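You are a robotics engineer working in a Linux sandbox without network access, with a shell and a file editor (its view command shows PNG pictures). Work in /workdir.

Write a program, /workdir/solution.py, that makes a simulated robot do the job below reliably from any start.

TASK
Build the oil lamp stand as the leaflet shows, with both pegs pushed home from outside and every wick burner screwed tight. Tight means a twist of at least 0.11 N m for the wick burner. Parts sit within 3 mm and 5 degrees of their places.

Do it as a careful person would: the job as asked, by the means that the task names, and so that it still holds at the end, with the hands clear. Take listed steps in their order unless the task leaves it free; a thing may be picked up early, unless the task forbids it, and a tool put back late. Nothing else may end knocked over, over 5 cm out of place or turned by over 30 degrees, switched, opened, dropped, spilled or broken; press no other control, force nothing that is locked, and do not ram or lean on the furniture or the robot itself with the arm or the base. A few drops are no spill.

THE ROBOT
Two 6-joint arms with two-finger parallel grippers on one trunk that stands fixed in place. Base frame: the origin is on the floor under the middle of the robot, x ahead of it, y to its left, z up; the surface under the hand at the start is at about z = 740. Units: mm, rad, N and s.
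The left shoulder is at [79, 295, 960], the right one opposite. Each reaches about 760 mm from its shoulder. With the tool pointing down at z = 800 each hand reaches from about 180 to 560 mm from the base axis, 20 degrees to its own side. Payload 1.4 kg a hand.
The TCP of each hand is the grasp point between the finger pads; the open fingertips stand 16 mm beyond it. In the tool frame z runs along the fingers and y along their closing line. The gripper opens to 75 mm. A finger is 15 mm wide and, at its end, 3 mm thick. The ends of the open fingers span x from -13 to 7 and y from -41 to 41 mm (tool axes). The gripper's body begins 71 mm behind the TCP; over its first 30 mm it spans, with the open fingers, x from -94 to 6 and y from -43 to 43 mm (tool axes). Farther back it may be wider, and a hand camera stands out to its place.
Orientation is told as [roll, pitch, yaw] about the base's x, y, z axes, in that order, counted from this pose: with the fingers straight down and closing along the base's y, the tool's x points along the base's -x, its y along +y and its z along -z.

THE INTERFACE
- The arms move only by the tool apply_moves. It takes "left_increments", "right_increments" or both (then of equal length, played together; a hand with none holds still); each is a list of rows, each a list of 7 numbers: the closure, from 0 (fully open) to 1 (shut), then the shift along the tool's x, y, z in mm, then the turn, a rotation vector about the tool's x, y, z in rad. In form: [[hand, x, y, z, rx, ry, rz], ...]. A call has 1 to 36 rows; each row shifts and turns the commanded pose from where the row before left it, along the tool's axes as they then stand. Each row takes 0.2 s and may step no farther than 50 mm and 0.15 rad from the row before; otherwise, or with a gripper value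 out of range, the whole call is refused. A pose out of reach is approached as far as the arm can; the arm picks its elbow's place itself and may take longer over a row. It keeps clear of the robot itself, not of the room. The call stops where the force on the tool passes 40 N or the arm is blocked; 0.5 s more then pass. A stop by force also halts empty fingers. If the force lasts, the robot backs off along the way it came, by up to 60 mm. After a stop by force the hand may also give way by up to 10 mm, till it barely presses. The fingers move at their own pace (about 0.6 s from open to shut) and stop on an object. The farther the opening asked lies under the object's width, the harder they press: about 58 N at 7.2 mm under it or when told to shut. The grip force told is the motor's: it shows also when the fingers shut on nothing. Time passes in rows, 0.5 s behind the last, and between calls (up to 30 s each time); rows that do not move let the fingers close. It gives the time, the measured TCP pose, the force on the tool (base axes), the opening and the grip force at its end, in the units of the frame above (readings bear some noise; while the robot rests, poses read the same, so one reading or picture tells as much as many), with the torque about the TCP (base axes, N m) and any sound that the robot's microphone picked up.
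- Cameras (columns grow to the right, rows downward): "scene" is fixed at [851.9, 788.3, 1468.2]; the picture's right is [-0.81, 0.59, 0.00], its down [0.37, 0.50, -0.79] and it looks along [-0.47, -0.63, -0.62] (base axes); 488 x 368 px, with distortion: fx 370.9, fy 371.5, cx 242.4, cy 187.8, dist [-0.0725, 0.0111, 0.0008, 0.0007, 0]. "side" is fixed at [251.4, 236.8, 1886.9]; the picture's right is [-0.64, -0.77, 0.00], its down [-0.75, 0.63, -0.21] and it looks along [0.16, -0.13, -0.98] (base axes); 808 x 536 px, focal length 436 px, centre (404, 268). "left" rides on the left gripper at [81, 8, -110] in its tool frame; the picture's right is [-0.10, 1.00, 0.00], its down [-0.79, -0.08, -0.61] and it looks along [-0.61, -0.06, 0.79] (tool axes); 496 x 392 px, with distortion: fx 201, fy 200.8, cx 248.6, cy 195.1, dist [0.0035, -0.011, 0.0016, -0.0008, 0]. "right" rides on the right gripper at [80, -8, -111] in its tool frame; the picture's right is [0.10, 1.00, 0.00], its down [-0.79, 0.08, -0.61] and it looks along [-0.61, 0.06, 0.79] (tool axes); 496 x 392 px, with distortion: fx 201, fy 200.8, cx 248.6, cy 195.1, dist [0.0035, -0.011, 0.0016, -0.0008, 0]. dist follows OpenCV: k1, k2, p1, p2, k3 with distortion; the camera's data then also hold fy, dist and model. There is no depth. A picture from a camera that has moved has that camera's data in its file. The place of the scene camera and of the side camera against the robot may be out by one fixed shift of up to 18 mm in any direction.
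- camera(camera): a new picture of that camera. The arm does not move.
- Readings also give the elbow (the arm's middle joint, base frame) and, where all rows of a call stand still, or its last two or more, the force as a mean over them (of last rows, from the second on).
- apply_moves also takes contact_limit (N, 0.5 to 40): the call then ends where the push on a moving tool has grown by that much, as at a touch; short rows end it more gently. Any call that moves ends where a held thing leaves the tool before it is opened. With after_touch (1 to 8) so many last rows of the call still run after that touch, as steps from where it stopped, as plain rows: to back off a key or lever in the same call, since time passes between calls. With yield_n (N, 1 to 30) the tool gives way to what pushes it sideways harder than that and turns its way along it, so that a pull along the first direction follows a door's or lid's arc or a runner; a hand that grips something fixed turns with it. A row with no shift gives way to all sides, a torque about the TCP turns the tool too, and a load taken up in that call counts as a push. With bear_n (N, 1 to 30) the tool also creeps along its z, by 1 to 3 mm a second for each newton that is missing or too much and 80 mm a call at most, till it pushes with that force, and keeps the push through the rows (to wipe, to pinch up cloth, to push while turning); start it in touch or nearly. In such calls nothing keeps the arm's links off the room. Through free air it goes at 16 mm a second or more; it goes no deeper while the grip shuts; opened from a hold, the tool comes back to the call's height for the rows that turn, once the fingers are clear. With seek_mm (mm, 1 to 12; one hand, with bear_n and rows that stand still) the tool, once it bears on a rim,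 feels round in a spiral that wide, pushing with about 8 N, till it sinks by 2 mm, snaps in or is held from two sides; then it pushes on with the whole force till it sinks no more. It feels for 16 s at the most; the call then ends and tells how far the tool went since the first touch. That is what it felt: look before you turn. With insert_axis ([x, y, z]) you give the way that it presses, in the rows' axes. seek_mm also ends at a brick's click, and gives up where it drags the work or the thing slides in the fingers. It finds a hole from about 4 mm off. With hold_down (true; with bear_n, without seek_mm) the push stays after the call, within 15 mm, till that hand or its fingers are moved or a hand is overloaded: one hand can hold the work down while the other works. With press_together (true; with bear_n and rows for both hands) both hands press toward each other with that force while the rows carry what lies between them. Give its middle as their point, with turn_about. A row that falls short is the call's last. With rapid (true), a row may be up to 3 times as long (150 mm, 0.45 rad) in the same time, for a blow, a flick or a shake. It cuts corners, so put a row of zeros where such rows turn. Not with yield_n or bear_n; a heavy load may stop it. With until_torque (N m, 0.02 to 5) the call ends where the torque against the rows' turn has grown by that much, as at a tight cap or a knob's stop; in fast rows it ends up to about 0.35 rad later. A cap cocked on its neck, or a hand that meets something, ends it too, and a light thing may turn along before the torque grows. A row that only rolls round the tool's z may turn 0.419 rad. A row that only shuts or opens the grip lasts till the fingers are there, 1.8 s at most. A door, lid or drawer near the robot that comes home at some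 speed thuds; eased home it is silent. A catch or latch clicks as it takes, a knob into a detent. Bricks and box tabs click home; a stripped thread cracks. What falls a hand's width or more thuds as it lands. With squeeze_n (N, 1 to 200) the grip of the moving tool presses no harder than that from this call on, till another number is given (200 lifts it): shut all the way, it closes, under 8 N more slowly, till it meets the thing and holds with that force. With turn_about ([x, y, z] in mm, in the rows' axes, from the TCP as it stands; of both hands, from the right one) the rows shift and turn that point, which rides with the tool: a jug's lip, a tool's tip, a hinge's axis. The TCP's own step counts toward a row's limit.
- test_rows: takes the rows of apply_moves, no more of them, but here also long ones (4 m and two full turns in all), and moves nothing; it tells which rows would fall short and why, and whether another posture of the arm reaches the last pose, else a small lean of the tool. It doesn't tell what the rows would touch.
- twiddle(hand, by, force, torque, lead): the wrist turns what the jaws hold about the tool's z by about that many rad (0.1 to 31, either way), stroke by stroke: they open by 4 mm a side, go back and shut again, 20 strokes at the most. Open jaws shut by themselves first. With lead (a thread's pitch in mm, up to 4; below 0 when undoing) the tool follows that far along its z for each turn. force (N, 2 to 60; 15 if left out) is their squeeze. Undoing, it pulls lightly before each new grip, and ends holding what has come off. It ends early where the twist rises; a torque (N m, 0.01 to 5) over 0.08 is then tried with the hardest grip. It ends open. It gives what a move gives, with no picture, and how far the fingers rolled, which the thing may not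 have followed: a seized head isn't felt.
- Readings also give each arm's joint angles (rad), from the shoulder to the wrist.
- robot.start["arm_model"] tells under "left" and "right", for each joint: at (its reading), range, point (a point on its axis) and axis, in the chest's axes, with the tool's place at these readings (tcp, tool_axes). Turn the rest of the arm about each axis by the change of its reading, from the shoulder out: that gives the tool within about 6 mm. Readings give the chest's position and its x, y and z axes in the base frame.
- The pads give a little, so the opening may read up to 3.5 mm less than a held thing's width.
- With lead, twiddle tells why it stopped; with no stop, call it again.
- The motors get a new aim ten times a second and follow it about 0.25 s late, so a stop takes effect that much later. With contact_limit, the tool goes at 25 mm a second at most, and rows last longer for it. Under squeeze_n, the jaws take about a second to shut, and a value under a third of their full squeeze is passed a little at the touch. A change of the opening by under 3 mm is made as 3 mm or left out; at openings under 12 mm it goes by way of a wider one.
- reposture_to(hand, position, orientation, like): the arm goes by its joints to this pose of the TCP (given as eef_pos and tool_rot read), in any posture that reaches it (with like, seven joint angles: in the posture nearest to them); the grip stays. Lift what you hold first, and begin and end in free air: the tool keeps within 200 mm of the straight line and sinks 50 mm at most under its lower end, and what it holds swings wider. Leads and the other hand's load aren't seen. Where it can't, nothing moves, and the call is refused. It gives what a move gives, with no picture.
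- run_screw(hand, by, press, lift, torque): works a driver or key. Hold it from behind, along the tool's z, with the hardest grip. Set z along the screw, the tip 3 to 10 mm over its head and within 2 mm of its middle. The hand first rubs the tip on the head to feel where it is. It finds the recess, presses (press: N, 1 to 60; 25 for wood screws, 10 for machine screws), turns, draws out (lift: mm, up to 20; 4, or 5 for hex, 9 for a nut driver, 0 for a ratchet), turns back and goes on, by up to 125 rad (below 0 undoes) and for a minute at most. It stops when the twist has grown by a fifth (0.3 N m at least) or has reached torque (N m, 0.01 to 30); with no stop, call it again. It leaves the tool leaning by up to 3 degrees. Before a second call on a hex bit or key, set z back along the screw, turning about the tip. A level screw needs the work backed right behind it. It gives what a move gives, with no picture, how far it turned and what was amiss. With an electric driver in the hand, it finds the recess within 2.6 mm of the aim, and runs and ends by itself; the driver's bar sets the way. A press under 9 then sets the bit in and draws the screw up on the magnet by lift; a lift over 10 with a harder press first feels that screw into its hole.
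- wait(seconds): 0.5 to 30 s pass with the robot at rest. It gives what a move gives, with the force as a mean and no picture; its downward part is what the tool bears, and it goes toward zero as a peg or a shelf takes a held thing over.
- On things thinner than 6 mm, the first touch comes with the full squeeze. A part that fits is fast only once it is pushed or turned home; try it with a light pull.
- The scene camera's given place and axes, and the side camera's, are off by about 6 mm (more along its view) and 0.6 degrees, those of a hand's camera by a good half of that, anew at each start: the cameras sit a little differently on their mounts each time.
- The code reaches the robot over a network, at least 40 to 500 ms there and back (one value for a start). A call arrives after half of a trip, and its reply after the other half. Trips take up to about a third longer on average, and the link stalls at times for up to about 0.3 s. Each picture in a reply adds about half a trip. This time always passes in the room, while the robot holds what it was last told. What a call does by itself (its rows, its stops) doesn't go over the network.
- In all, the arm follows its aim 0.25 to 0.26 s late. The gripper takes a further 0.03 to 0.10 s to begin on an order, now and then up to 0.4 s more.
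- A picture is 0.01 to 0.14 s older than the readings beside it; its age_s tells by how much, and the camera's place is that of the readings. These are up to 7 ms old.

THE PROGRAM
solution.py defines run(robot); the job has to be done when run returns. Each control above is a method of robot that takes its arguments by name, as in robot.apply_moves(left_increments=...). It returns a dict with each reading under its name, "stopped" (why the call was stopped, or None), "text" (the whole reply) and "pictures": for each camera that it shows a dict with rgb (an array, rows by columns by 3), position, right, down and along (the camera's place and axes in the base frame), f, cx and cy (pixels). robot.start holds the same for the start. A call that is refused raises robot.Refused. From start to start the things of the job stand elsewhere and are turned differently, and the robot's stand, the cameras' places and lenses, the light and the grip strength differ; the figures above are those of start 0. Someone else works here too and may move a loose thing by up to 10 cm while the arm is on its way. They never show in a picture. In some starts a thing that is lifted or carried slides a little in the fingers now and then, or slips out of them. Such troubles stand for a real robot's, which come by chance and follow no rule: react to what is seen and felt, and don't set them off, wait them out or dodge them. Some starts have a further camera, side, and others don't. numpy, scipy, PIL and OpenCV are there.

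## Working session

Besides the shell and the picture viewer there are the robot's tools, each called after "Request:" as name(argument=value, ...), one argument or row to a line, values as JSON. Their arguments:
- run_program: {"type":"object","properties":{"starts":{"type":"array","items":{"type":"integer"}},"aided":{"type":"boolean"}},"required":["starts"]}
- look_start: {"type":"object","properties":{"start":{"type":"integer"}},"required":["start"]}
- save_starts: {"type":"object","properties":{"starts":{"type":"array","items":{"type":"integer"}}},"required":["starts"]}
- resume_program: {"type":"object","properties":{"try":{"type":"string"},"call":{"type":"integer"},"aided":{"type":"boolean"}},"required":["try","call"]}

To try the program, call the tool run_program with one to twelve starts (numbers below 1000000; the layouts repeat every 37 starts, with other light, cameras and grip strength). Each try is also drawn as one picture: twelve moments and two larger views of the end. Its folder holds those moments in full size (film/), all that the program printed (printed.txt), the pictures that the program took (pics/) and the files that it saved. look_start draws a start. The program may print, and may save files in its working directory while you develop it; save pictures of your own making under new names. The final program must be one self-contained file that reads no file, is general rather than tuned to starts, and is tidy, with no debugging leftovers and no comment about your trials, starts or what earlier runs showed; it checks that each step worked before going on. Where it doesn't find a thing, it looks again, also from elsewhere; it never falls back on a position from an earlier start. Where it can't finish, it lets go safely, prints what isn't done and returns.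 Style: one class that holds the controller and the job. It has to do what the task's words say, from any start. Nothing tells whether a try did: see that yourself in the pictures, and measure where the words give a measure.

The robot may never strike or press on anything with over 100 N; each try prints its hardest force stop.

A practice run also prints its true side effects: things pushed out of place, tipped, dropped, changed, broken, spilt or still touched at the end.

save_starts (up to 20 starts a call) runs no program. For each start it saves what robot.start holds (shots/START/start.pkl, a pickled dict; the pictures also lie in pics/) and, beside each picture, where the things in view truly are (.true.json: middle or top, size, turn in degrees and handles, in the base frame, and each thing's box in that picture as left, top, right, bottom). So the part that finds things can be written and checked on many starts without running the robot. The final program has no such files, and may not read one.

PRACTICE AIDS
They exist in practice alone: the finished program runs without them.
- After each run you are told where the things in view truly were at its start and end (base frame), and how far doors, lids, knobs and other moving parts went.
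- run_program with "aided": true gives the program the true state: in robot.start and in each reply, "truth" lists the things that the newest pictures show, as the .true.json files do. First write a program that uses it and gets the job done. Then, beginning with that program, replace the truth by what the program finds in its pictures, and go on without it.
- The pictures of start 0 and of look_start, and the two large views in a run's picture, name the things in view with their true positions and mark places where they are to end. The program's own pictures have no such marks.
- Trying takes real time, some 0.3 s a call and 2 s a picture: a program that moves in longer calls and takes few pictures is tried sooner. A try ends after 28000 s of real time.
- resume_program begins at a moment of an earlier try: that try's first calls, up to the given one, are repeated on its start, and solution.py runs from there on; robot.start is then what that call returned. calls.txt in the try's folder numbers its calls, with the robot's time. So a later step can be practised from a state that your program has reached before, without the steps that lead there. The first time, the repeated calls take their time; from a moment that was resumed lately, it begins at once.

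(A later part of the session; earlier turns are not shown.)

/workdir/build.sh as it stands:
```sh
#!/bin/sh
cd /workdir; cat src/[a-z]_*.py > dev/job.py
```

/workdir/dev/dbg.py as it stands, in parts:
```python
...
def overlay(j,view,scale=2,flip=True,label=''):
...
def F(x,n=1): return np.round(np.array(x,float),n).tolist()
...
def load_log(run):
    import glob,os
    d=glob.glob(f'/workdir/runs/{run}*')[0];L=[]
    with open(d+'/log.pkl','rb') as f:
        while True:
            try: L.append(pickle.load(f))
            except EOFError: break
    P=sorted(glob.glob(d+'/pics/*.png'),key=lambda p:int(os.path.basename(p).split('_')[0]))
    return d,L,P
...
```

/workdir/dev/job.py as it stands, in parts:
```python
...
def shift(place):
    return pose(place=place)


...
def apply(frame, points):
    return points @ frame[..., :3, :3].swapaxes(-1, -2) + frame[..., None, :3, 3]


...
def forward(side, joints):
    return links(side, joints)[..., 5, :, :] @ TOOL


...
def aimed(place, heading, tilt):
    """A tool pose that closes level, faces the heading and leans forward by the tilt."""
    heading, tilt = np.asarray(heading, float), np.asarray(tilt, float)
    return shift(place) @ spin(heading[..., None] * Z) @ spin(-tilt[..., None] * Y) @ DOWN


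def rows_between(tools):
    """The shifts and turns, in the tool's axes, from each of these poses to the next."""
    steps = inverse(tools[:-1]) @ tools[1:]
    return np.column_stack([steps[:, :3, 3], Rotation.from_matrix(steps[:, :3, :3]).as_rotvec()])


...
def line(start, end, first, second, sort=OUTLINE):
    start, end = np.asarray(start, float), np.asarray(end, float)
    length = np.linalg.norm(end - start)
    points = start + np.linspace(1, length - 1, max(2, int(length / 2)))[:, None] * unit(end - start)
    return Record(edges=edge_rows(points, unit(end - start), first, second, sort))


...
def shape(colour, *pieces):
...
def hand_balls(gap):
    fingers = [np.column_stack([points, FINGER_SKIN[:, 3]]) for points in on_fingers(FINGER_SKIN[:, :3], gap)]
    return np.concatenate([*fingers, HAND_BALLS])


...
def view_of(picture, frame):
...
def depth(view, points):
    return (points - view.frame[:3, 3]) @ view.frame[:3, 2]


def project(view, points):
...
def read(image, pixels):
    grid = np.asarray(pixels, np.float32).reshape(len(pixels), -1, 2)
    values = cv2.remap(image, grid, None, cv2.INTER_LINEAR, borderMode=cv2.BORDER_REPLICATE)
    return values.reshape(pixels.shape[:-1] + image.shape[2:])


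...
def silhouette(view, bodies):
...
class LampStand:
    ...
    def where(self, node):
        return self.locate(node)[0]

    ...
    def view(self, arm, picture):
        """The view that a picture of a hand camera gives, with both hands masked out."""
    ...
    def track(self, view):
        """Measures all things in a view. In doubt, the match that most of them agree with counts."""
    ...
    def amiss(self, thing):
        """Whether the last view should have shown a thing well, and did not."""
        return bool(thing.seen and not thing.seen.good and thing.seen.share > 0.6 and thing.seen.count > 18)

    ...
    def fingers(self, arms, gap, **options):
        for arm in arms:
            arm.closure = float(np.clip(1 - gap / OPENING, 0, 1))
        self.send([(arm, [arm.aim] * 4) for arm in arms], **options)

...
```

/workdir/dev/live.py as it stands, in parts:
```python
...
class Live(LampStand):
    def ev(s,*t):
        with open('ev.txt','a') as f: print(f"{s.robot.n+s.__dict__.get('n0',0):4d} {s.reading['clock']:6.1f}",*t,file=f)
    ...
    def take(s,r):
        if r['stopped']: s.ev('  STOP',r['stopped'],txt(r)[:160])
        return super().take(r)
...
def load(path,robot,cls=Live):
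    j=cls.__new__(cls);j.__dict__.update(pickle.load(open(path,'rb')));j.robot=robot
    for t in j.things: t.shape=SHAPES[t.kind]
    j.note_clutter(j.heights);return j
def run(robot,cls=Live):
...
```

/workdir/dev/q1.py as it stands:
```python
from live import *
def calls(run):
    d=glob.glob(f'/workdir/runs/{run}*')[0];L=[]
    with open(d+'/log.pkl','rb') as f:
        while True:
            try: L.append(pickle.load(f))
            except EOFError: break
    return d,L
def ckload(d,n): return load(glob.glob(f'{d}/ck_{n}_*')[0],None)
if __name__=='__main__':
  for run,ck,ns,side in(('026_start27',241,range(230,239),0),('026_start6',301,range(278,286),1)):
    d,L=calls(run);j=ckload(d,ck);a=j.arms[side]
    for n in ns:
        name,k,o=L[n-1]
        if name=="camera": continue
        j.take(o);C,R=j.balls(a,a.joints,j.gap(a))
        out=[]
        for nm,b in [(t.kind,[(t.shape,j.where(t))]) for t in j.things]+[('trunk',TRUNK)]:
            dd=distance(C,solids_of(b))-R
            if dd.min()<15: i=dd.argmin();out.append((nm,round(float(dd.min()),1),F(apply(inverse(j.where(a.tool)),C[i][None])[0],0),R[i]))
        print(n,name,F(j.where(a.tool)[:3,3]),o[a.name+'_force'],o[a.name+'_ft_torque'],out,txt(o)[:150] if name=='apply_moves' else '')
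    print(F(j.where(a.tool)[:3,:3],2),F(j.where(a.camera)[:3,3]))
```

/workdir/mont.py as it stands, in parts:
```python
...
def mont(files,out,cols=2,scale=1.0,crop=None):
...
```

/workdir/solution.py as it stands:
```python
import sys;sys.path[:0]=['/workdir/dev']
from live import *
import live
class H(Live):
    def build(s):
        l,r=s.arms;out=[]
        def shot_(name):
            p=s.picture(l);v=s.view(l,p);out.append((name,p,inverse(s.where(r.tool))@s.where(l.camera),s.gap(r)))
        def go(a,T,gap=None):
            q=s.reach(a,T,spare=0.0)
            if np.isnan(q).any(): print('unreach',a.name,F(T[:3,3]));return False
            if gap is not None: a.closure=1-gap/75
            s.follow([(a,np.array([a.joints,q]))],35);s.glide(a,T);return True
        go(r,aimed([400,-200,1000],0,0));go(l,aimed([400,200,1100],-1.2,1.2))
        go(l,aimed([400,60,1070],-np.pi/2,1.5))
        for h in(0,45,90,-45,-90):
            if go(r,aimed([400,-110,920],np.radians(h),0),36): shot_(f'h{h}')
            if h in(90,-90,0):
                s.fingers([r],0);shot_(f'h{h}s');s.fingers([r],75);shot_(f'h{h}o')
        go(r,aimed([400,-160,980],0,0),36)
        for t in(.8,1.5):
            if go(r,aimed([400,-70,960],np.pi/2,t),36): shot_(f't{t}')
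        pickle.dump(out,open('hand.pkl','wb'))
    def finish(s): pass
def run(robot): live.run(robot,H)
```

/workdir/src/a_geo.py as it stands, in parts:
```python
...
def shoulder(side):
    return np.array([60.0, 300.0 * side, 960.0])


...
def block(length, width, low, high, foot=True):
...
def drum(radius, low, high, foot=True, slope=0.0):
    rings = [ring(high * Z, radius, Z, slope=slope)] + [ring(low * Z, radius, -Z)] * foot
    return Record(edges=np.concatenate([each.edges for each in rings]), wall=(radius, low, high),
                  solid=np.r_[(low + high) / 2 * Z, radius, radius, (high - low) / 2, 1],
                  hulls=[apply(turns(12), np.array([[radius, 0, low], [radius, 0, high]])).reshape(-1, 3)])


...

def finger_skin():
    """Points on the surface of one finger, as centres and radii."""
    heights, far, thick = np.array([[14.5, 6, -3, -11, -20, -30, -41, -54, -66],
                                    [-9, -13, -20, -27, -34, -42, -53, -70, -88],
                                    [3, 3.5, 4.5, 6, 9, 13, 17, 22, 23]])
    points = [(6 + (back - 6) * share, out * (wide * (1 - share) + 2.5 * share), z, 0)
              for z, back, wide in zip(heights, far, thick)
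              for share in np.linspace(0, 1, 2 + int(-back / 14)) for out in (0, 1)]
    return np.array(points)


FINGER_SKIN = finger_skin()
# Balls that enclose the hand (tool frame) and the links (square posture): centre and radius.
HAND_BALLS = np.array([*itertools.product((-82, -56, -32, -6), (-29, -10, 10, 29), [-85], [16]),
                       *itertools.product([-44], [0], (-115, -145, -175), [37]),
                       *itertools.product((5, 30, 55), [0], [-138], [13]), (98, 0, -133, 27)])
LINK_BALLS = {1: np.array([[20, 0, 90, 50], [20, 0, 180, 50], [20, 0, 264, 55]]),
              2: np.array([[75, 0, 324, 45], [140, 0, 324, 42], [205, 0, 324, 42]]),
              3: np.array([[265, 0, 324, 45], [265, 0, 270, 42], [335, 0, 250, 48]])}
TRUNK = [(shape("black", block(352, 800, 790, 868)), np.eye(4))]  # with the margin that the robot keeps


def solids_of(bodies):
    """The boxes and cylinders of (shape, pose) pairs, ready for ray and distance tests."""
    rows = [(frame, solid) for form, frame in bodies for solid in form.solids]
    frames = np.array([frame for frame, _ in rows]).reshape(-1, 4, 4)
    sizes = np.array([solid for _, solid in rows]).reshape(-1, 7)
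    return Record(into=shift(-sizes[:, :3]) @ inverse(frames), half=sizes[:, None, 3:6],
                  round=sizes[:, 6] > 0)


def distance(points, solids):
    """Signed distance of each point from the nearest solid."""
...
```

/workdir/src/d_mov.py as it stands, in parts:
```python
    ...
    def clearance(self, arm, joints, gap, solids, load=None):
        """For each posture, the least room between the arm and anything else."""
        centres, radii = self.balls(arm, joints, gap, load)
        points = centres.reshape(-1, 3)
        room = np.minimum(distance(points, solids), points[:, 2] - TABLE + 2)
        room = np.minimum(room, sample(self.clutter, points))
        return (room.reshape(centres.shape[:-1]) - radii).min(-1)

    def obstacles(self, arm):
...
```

```bash
cd /workdir/dev && cat > q3.py <<'EOF'
from live import *
O=pickle.load(open('/workdir/runs/028_start2/hand.pkl','rb'))
def draw(name,p,cam,gap,S=3.6):
    v=view_of(p,cam);im=(255*(p['rgb'][:,:,::-1]/255.)**.55).astype(np.uint8)
    c=project(v,np.array([[-10,0,-75.]]))[0];x0,y0=int(c[0]-75),int(c[1]-80)
    im=cv2.warpAffine(im,np.array([[S,0,-x0*S],[0,S,-y0*S]]),(int(150*S),int(160*S)),flags=cv2.INTER_CUBIC)
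    B=hand_balls(gap);m=np.zeros(im.shape[:2],np.uint8)
    for b in B:
        u=(project(v,b[None,:3])[0]-[x0,y0])*S;r=b[3]*201/depth(v,b[:3])*S
        if b[3]: cv2.circle(m,tuple(u.round().astype(int)),int(r),1,-1)
        else: cv2.circle(im,tuple(u.round().astype(int)),1,(0,255,0),-1)
    cv2.drawContours(im,cv2.findContours(m,cv2.RETR_LIST,cv2.CHAIN_APPROX_NONE)[0],-1,(0,0,255),1)
    im=im[::-1,::-1].copy();cv2.putText(im,f'{name} {gap} {F(cam[:3,3],0)}',(4,16),0,.55,(0,255,255),1);return im
if __name__=='__main__':
    print([o[0] for o in O]);mont([draw(*o) for o in O if o[0] in sys.argv[1:]],'/workdir/v/m.png',3)
EOF
OMP_NUM_THREADS=1 python q3.py h0 h90 h-90 h45 h-45 t1.5
```

```text
['h0', 'h0s', 'h0o', 'h45', 'h90', 'h90s', 'h90o', 'h-45', 'h-90', 'h-90s', 'h-90o', 't0.8', 't1.5']
```

View /workdir/v/m.png

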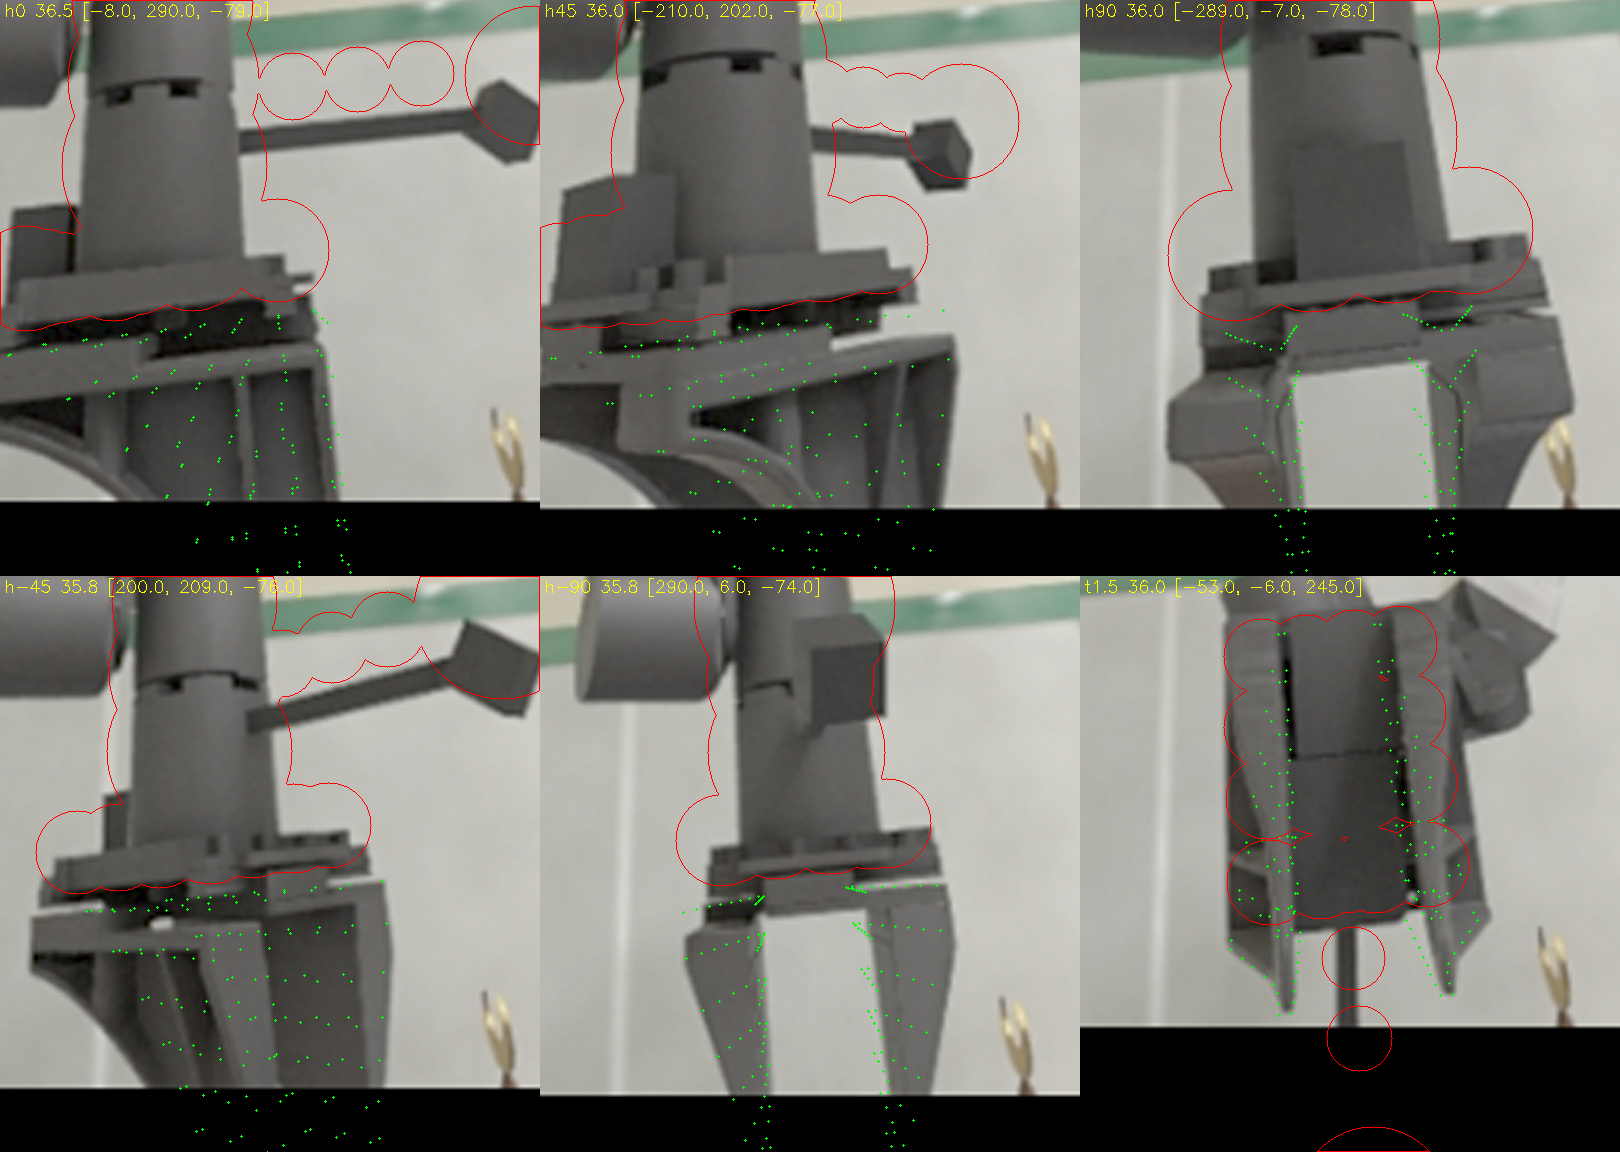

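```bash
cd /workdir && python - <<'EOF'
s=open('solution.py').read()
s=s.replace("go(r,aimed([400,-200,1000],0,0));","").replace("[400,60,1070],-np.pi/2,1.5","[400,40,1050],-np.pi/2,1.35").replace("[400,-110,920]","[400,-110,935]").replace("for h in(0,45,90,-45,-90):","for h in(0,90,-90):").replace("s.fingers([r],0);shot_(f'h{h}s');s.fingers([r],75);shot_(f'h{h}o')","s.fingers([r],0);shot_(f'h{h}s')")
s=s.replace("        pickle.dump(out","""        go(r,aimed([330,-400,980],0,0),36);go(l,aimed([400,200,1100],-1.2,1.2));go(l,aimed([330,330,980],0,0),36)
        B=[]
        def ok(T):
            T0=forward(1,l.aim);mid=shift([0,0,0])@T;mid=shift([330-T[0,3],0,0])@T
            o=s.robot.test_rows(left_increments=[[l.closure,*x] for x in rows_between(np.array([T0,mid,T])).tolist()]);return o['text']
        for y,z,h,t in [(y,z,0,t) for y in(230,380,410,440,470,500) for z,t in((770,0),(756,.17))]+[(230,z,0,0) for z in(700,720,740,760,780)]+[(230,756,h,0) for h in(-1.5,-1,-.5,.5,1,1.5)]+[(230,756,h,t) for h,t in((1.5,.5),(-1.5,.5),(0,-.3))]:
            lo,hi=130,330;why=''
            for _ in range(7):
                x=(lo+hi)/2;tx=ok(aimed([x,y,z],h,t))
                if 'every row' in tx: hi=x
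                else: lo=x;why=tx
            B.append((hi,y,z,h,t,why));s.ev(round(hi),y,z,h,t,why[:170].replace('\\n',' '))
        pickle.dump(B,open('body.pkl','wb'))
        pickle.dump(out""")
open('solution.py','w').write(s)
EOF
```

```text
(no output)
```

Request:
resume_program(
  try="026_start2",
  call=169,
)

```text
start 2: the program ran to its end; ended at 370 s after 216 calls; force stops 0; side effects: none; picture: runs/029_start2/film.png
truly, at the start (base frame, mm): lamp stand base middle [456.0, -8.0, 755.0], turned -88.0 degrees; lamp rail middle [327.0, 12.0, 749.0], turned -87.0 degrees; stand post middle [567.0, 16.0, 796.0], turned -144.0 degrees; locking peg middle [244.0, 170.0, 748.0], turned -94.0 degrees; stand post middle [299.0, -338.0, 796.0], turned -166.0 degrees; locking peg middle [238.0, -9.0, 748.0], turned -83.0 degrees; green oil lamp middle [456.0, 414.0, 766.0], turned 78.0 degrees; glass chimney middle [556.0, 177.0, 771.0], turned 41.0 degrees; yellow oil lamp middle [600.0, 300.0, 766.0], turned -78.0 degrees; glass chimney middle [314.0, 494.0, 771.0], turned 32.0 degrees; yellow oil lamp middle [365.0, -288.0, 766.0], turned 89.0 degrees; glass chimney middle [607.0, -313.0, 771.0], turned 3.0 degrees; green oil lamp middle [407.0, -467.0, 766.0], turned -136.0 degrees; glass chimney middle [434.0, -355.0, 771.0], turned -17.0 degrees; crescent finial middle [274.0, -418.0, 828.0], turned 94.0 degrees; wick burner middle [353.0, 334.0, 757.0], turned 103.0 degrees
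truly, at the end (base frame, mm): lamp stand base middle [456.0, -8.0, 755.0], turned -88.0 degrees; lamp rail middle [456.0, -8.0, 827.0], turned -88.0 degrees; stand post middle [450.0, 170.0, 804.0], turned -88.0 degrees; locking peg middle [244.0, 170.0, 748.0], turned -94.0 degrees; stand post middle [462.0, -186.0, 804.0], turned -88.0 degrees; locking peg middle [238.0, -9.0, 748.0], turned -83.0 degrees; green oil lamp middle [456.0, 414.0, 766.0], turned 78.0 degrees; glass chimney middle [556.0, 177.0, 771.0], turned 41.0 degrees; yellow oil lamp middle [600.0, 300.0, 766.0], turned -78.0 degrees; glass chimney middle [314.0, 494.0, 771.0], turned 32.0 degrees; yellow oil lamp middle [365.0, -288.0, 766.0], turned 89.0 degrees; glass chimney middle [607.0, -313.0, 771.0], turned 3.0 degrees; green oil lamp middle [407.0, -467.0, 766.0], turned -136.0 degrees; glass chimney middle [434.0, -355.0, 771.0], turned -17.0 degrees; crescent finial middle [274.0, -418.0, 828.0], turned 94.0 degrees; wick burner middle [353.0, 334.0, 757.0], turned 103.0 degrees
```

```bash
cd /workdir/dev && grep -v "relax\|CK\|resumed" ../runs/029_start2/ev.txt | cut -c13-130 | sed 's/left hand//' | head -30; cat > q3.py <<'EOF'
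from live import *
O={o[0]:o for o in pickle.load(open('/workdir/runs/029_start2/hand.pkl','rb'))}
def rect(name,plane,at,S=3.2):
    _,p,cam,gap=O[name];v=view_of(p,cam);im=np.float32(255*(p['rgb'][:,:,::-1]/255.)**.55)
    u0,u1=(-110,120) if plane=='x' else (-60,60);Zs=np.arange(-170,25,1/S);U=np.arange(u0,u1,1/S);uu,zz=np.meshgrid(U,Zs)
    P=np.stack([uu,0*uu+at,zz] if plane=='x' else [0*uu+at,uu,zz],-1);out=np.uint8(cv2.remap(im,np.float32(project(v,P)),None,cv2.INTER_CUBIC).clip(0,255));g=out.copy()
    for u in range(u0,u1,10): cv2.line(g,(int((u-u0)*S),0),(int((u-u0)*S),9999),(0,200,255) if u%50 else (0,0,255),1)
    for z in range(-170,25,10): cv2.line(g,(0,int((z+170)*S)),(9999,int((z+170)*S)),(0,200,255) if z%50 else (0,0,255),1)
    out=cv2.addWeighted(out,.7,g,.3,0);cv2.putText(out,f'{name} gap{gap} {plane}@{at}',(4,16),0,.5,(255,0,0),1);return out
cv2.imwrite('/workdir/v/m.png',np.hstack([rect('h0s','x',12),rect('h90s','y',-75),rect('h-90s','y',5)]))
EOF
OMP_NUM_THREADS=1 python q3.py
```

```text
191 230 770 0 0  would fall short: row 2 (row 2: the arm would meet the robot's body; short by 4.0 mm and 0.0
285 230 756 0 0.17  would fall short: row 2 (row 2: the arm would meet the robot's body; short by 4.0 mm and 
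182 380 770 0 0  would fall short: row 2 (row 2: the arm would meet the robot's body; short by 4.0 mm and 0.0
283 380 756 0 0.17  would fall short: row 2 (row 2: the arm would meet the robot's body; short by 5.0 mm and 
168 410 770 0 0  would fall short: row 2 (row 2: the arm would meet the robot's body; short by 4.0 mm and 0.0
283 410 756 0 0.17  would fall short: row 2 (row 2: the arm would meet the robot's body; short by 5.0 mm and 
168 440 770 0 0  would fall short: row 2 (row 2: the arm would meet the robot's body; short by 5.0 mm and 0.0
182 440 756 0 0.17  would fall short: row 2 (row 2: the arm would meet the robot's body; short by 3.0 mm and 
169 470 770 0 0  would fall short: row 2 (row 2: the arm would meet the robot's body; short by 4.0 mm and 0.0
180 470 756 0 0.17  would fall short: row 2 (row 2: the arm would meet the robot's body; short by 4.0 mm and 
132 500 770 0 0 
132 500 756 0 0.17 
263 230 700 0 0  would fall short: row 2 (row 2: the arm would meet the robot's body; short by 4.0 mm and 0.0
264 230 720 0 0  would fall short: row 2 (row 2: the arm would meet the robot's body; short by 4.0 mm and 0.0
260 230 740 0 0  would fall short: row 2 (row 2: the arm would meet the robot's body; short by 4.0 mm and 0.0
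197 230 760 0 0  would fall short: row 2 (row 2: the arm would meet the robot's body; short by 4.0 mm and 0.0
183 230 780 0 0  would fall short: row 2 (row 2: the arm would meet the robot's body; short by 5.0 mm and 0.0
208 230 756 -1.5 0  would fall short: row 2 (row 2: the arm would meet the robot's body; short by 4.0 mm and 
202 230 756 -1 0  would fall short: row 2 (row 2: the arm would meet the robot's body; short by 4.0 mm and 0.
189 230 756 -0.5 0  would fall short: row 2 (row 2: the arm would meet the robot's body; short by 4.0 mm and 
186 230 756 0.5 0  would fall short: row 2 (row 2: the arm would meet the robot's body; short by 4.0 mm and 0
200 230 756 1 0  would fall short: row 2 (row 2: the arm would meet the robot's body; short by 6.0 mm and 0.0
207 230 756 1.5 0  would fall short: row 2 (row 2: the arm would meet the robot's body; short by 4.0 mm and 0
257 230 756 1.5 0.5  would fall short: row 2 (row 2: joint 6 at its end (1 is at the shoulder); short by 7.0 
208 230 756 -1.5 0.5  would fall short: row 2 (row 2: the arm would meet the robot's body; short by 4.0 mm an
157 230 756 0 -0.3  would fall short: row 2 (row 2: the arm would meet the robot's body; short by 4.0 mm and 
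END ['peg', 'peg', 'green', 'yellow', 'yellow', 'green', 'burner', 'burner', 'burner', 'burner', 'chimney', 'chimney',
```

View /workdir/v/m.png

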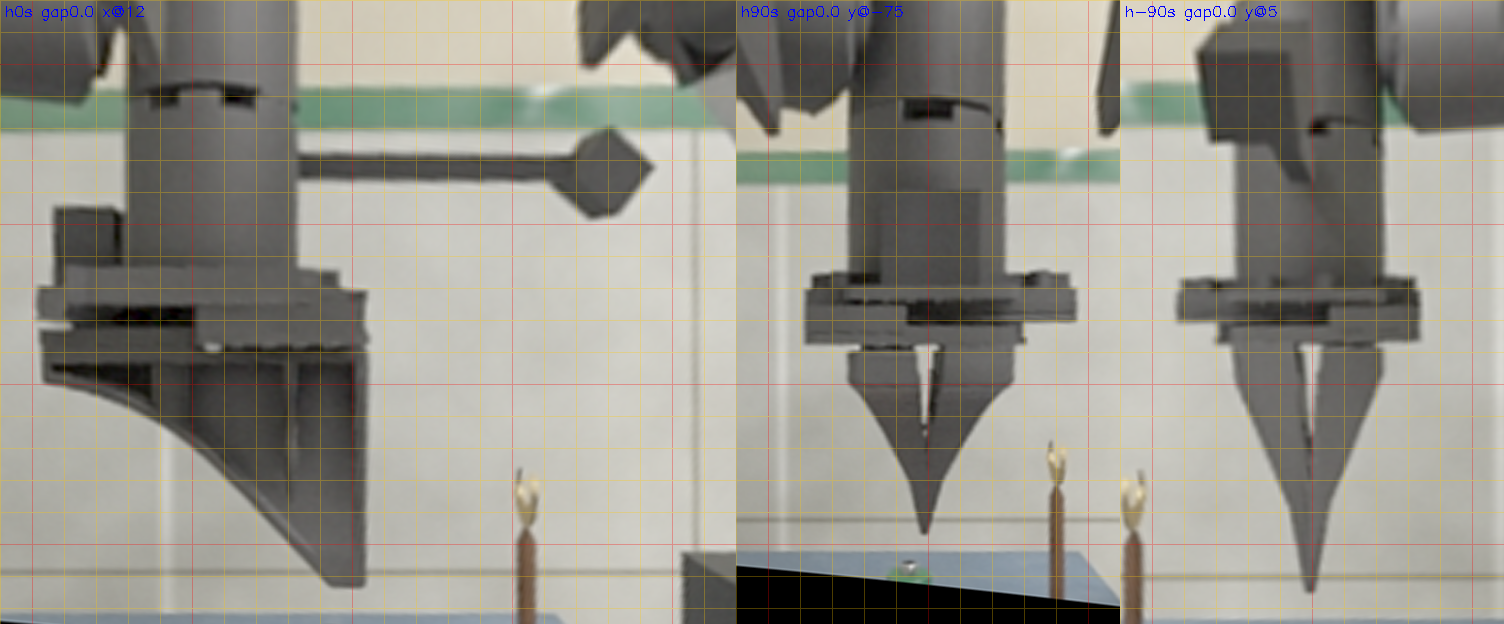

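```bash
cd /workdir && python - <<'EOF'
import cv2,numpy as np,glob
a=cv2.imread('shots/2/pics/000_scene.png');f=sorted(glob.glob('runs/029_start2/film/*.png'))[-1];b=cv2.imread(f);print(a.shape,b.shape)
g=lambda im:(255*(im/255.)**.5).astype(np.uint8)
a=cv2.resize(g(a)[0:230,120:450],None,fx=2.6,fy=2.6,interpolation=cv2.INTER_CUBIC);cv2.imwrite('v/m.png',a)
EOF
cd dev; cat > q4.py <<'EOF'
from q1 import *
d,L=calls('026_start27');j=ckload(d,241);a=j.arms[0];j.take(L[232][2]);T=forward(1,a.joints);print(F(T[:3,3]),F(apply(T,np.array([[79,8,-116.]]))),F(apply(j.where(a.tool),np.array([[79,8,-116.]]))))
EOF
python q4.py
```

```text
(368, 488, 3) (400, 640, 3)
[254.5, 434.5, 773.1] [[156.6, 440.4, 873.8]] [[160.2, 440.8, 873.6]]
```

View /workdir/v/m.png

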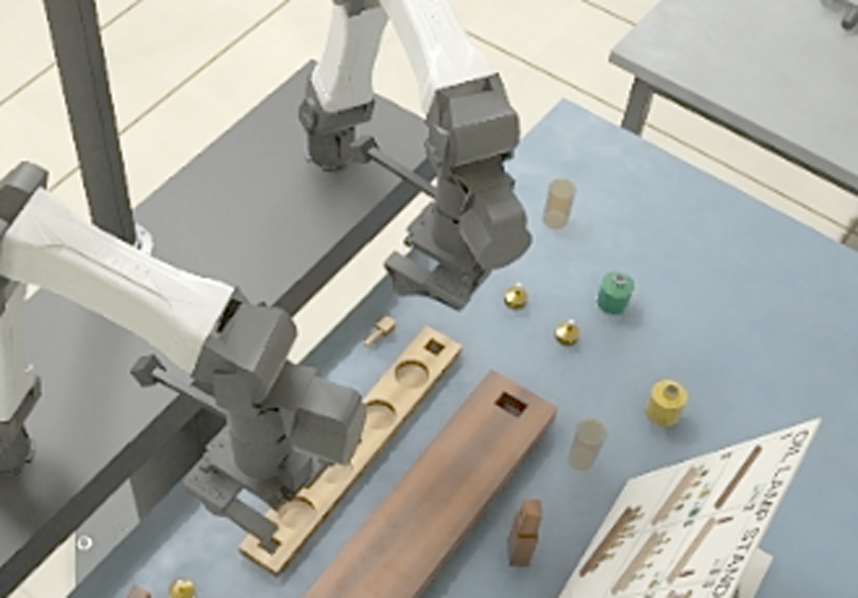

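```bash
cd /workdir && python - <<'EOF'
import re
p='src/a_geo.py';s=open(p).read()
a=s.index('def finger_skin():');b=s.index('def solids_of(')
s=s[:a]+'''def finger_skin():
    """Points on the surface of one finger, as centres and radii."""
    heights, rear, thick = np.array([[14.5, 6, -3, -11, -20, -30, -40, -51, -63],
                                     [-9, -15, -23, -31, -40, -52, -66, -96, -96],
                                     [3, 3.5, 4.5, 7, 11, 15, 20, 25, 25]])
    return np.array([(x, y, z, 0) for z, back, wide in zip(heights, rear, thick)
                     for x in np.linspace(6, back, 2 + int(-back / 14)) for y in (0, wide)])


FINGER_SKIN = finger_skin()
# Balls that enclose the hand (tool frame) and the links (square posture): centre and radius.
HAND_BALLS = np.array([*itertools.product((-86, -66, -46, -26, -6), (-32, -11, 11, 32), [-75], [13]),
                       *itertools.product([-44], [0], (-100, -125, -150, -175), [32]),
                       *itertools.product((-4, 12, 28, 44, 60), [0], [-118], [11]),
                       (-82, 0, -96, 19), (79, -8, -116, 18), (79, 8, -116, 18)])
LINK_BALLS = {1: np.array([[20, 0, 90, 50], [20, 0, 180, 50], [20, 0, 264, 55]]),
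              2: np.array([[75, 0, 324, 45], [140, 0, 324, 42], [205, 0, 324, 42]]),
              3: np.array([[265, 0, 324, 45], [265, 0, 270, 42], [335, 0, 250, 48]])}
SHELF = shape("black", block(336, 854, 790, 863)), np.eye(4)  # with the margin that the robot keeps
TRUNK = [SHELF] + [(shape("black", drum(75, -100, -20)), shift(shoulder(side))) for side in (1, -1)]


'''+s[b:]
open(p,'w').write(s)
p='src/d_mov.py';s=open(p).read()
s=s.replace('''        return (room.reshape(centres.shape[:-1]) - radii).min(-1)
''','''        as_read = apply(forward(arm.side, joints), HAND_BALLS[:, :3])  # by this the robot guards itself
        guard = distance(as_read.reshape(-1, 3), solids_of(TRUNK)).reshape(as_read.shape[:-1])
        return np.minimum((room.reshape(centres.shape[:-1]) - radii).min(-1),
                          (guard - HAND_BALLS[:, 3]).min(-1))
''')
open(p,'w').write(s)
EOF
./build.sh
cat runs/026_start*/ev.txt | grep -o "'[a-z]*:[0-9.]*/[0-9.]*/[0-9.]*'" | tr -d "'" | awk -F'[:/]' '{n[$1]++; if($2<=0.5)s[$1]++; if($3<=0.3)c[$1]++; if($4<=0.35)w[$1]++; if($2>0.5&&$3>0.3&&$4>0.35)o[$1]++} END{for(k in n)print k,n[k],"sup",s[k],"col",c[k],"weak",w[k],"other",o[k]}'; cat runs/026_start*/ev.txt | grep -o " [0-9]*/[0-9]* " | awk -F/ '{a+=$1;b+=$2}END{print a,b}'
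```

```text
finial 6 sup  col  weak 6 other 
chimney 58 sup 53 col  weak 22 other 
base 5 sup  col  weak 5 other 
yellow 16 sup 4 col 12 weak 3 other 
peg 17 sup 15 col 1 weak 6 other 1
burner 17 sup 11 col 9 weak 10 other 
post 4 sup  col  weak 3 other 1
green 34 sup 3 col 29 weak 5 other 1
2667 170
```

```bash
cd /workdir/dev && cat > q5.py <<'EOF'
from q1 import *
import re
def pics(d): return sorted(glob.glob(d+'/pics/*.png'),key=lambda p:int(os.path.basename(p).split('_')[0]))
out=[];seen={}
for run in('026_start2','026_start6','026_start27'):
    d,L=calls(run);P=[p for p in pics(d)];cams=[i+1 for i,x in enumerate(L) if x[0]=='camera'];P=P[-len(cams):]
    cks=sorted(int(p.split('_')[-2]) for p in glob.glob(d+'/ck_*'))
    for l in open(d+'/ev.txt'):
        m=re.findall(r"'(\w+):([\d.]+)/([\d.]+)/([\d.]+)'",l)
        for k,su,co,we in m:
            key=(run,k,float(co)<=.3);seen[key]=seen.get(key,0)+1
            if k not in sys.argv[1].split(',') or seen[key]%int(sys.argv[2])!=1 or len(out)>=24: continue
            n=int(l.split()[0]);c=max([c for c in cks if c<n]+[0])
            if not c: continue
            j=ckload(d,c);a=j.arms[l.split()[3]=='r'];j.take([x for x in L[:n] if x[0]!='camera'][-1][2]);p=dict(L[n-1][2]['pictures'][a.name]);p['rgb']=rgb(P[cams.index(n)])
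            v=j.view(a,p);j.track(v);T=[t for t in j.things if t.kind==k and j.amiss(t)]
            if not T: continue
            t=T[0];c=project(v,apply(j.where(t),t.shape.skin.mean(0)[None]))[0];im=overlay(j,v,3,flip=False);r=120
            im=cv2.warpAffine(im,np.array([[1,0,r-c[0]*3],[0,1,r-c[1]*3.]]),(2*r,2*r))[::-1,::-1].copy()
            m=cv2.erode(silhouette(v,[(t.shape,j.where(t))])&(1-v.covered),np.ones((5,5),np.uint8))>0;red,blue=(v.chroma[m]-v.table).T
            if m.any():
              for i,tx in enumerate([f'{run[9:]}:{n} {su}/{co}/{we}','h'+str(F(np.percentile(np.degrees(np.arctan2(red,-blue)),[10,50,90]),0)),'s'+str(F(np.percentile(np.hypot(red,blue),[10,50,90]),2))]): cv2.putText(im,tx,(2,14+16*i),0,.45,(0,255,255),1)
            out.append(im)
mont(out,'/workdir/v/m.png',6)
EOF
OMP_NUM_THREADS=1 python q5.py green,yellow,burner,chimney 4
```

```text
(no output)
```

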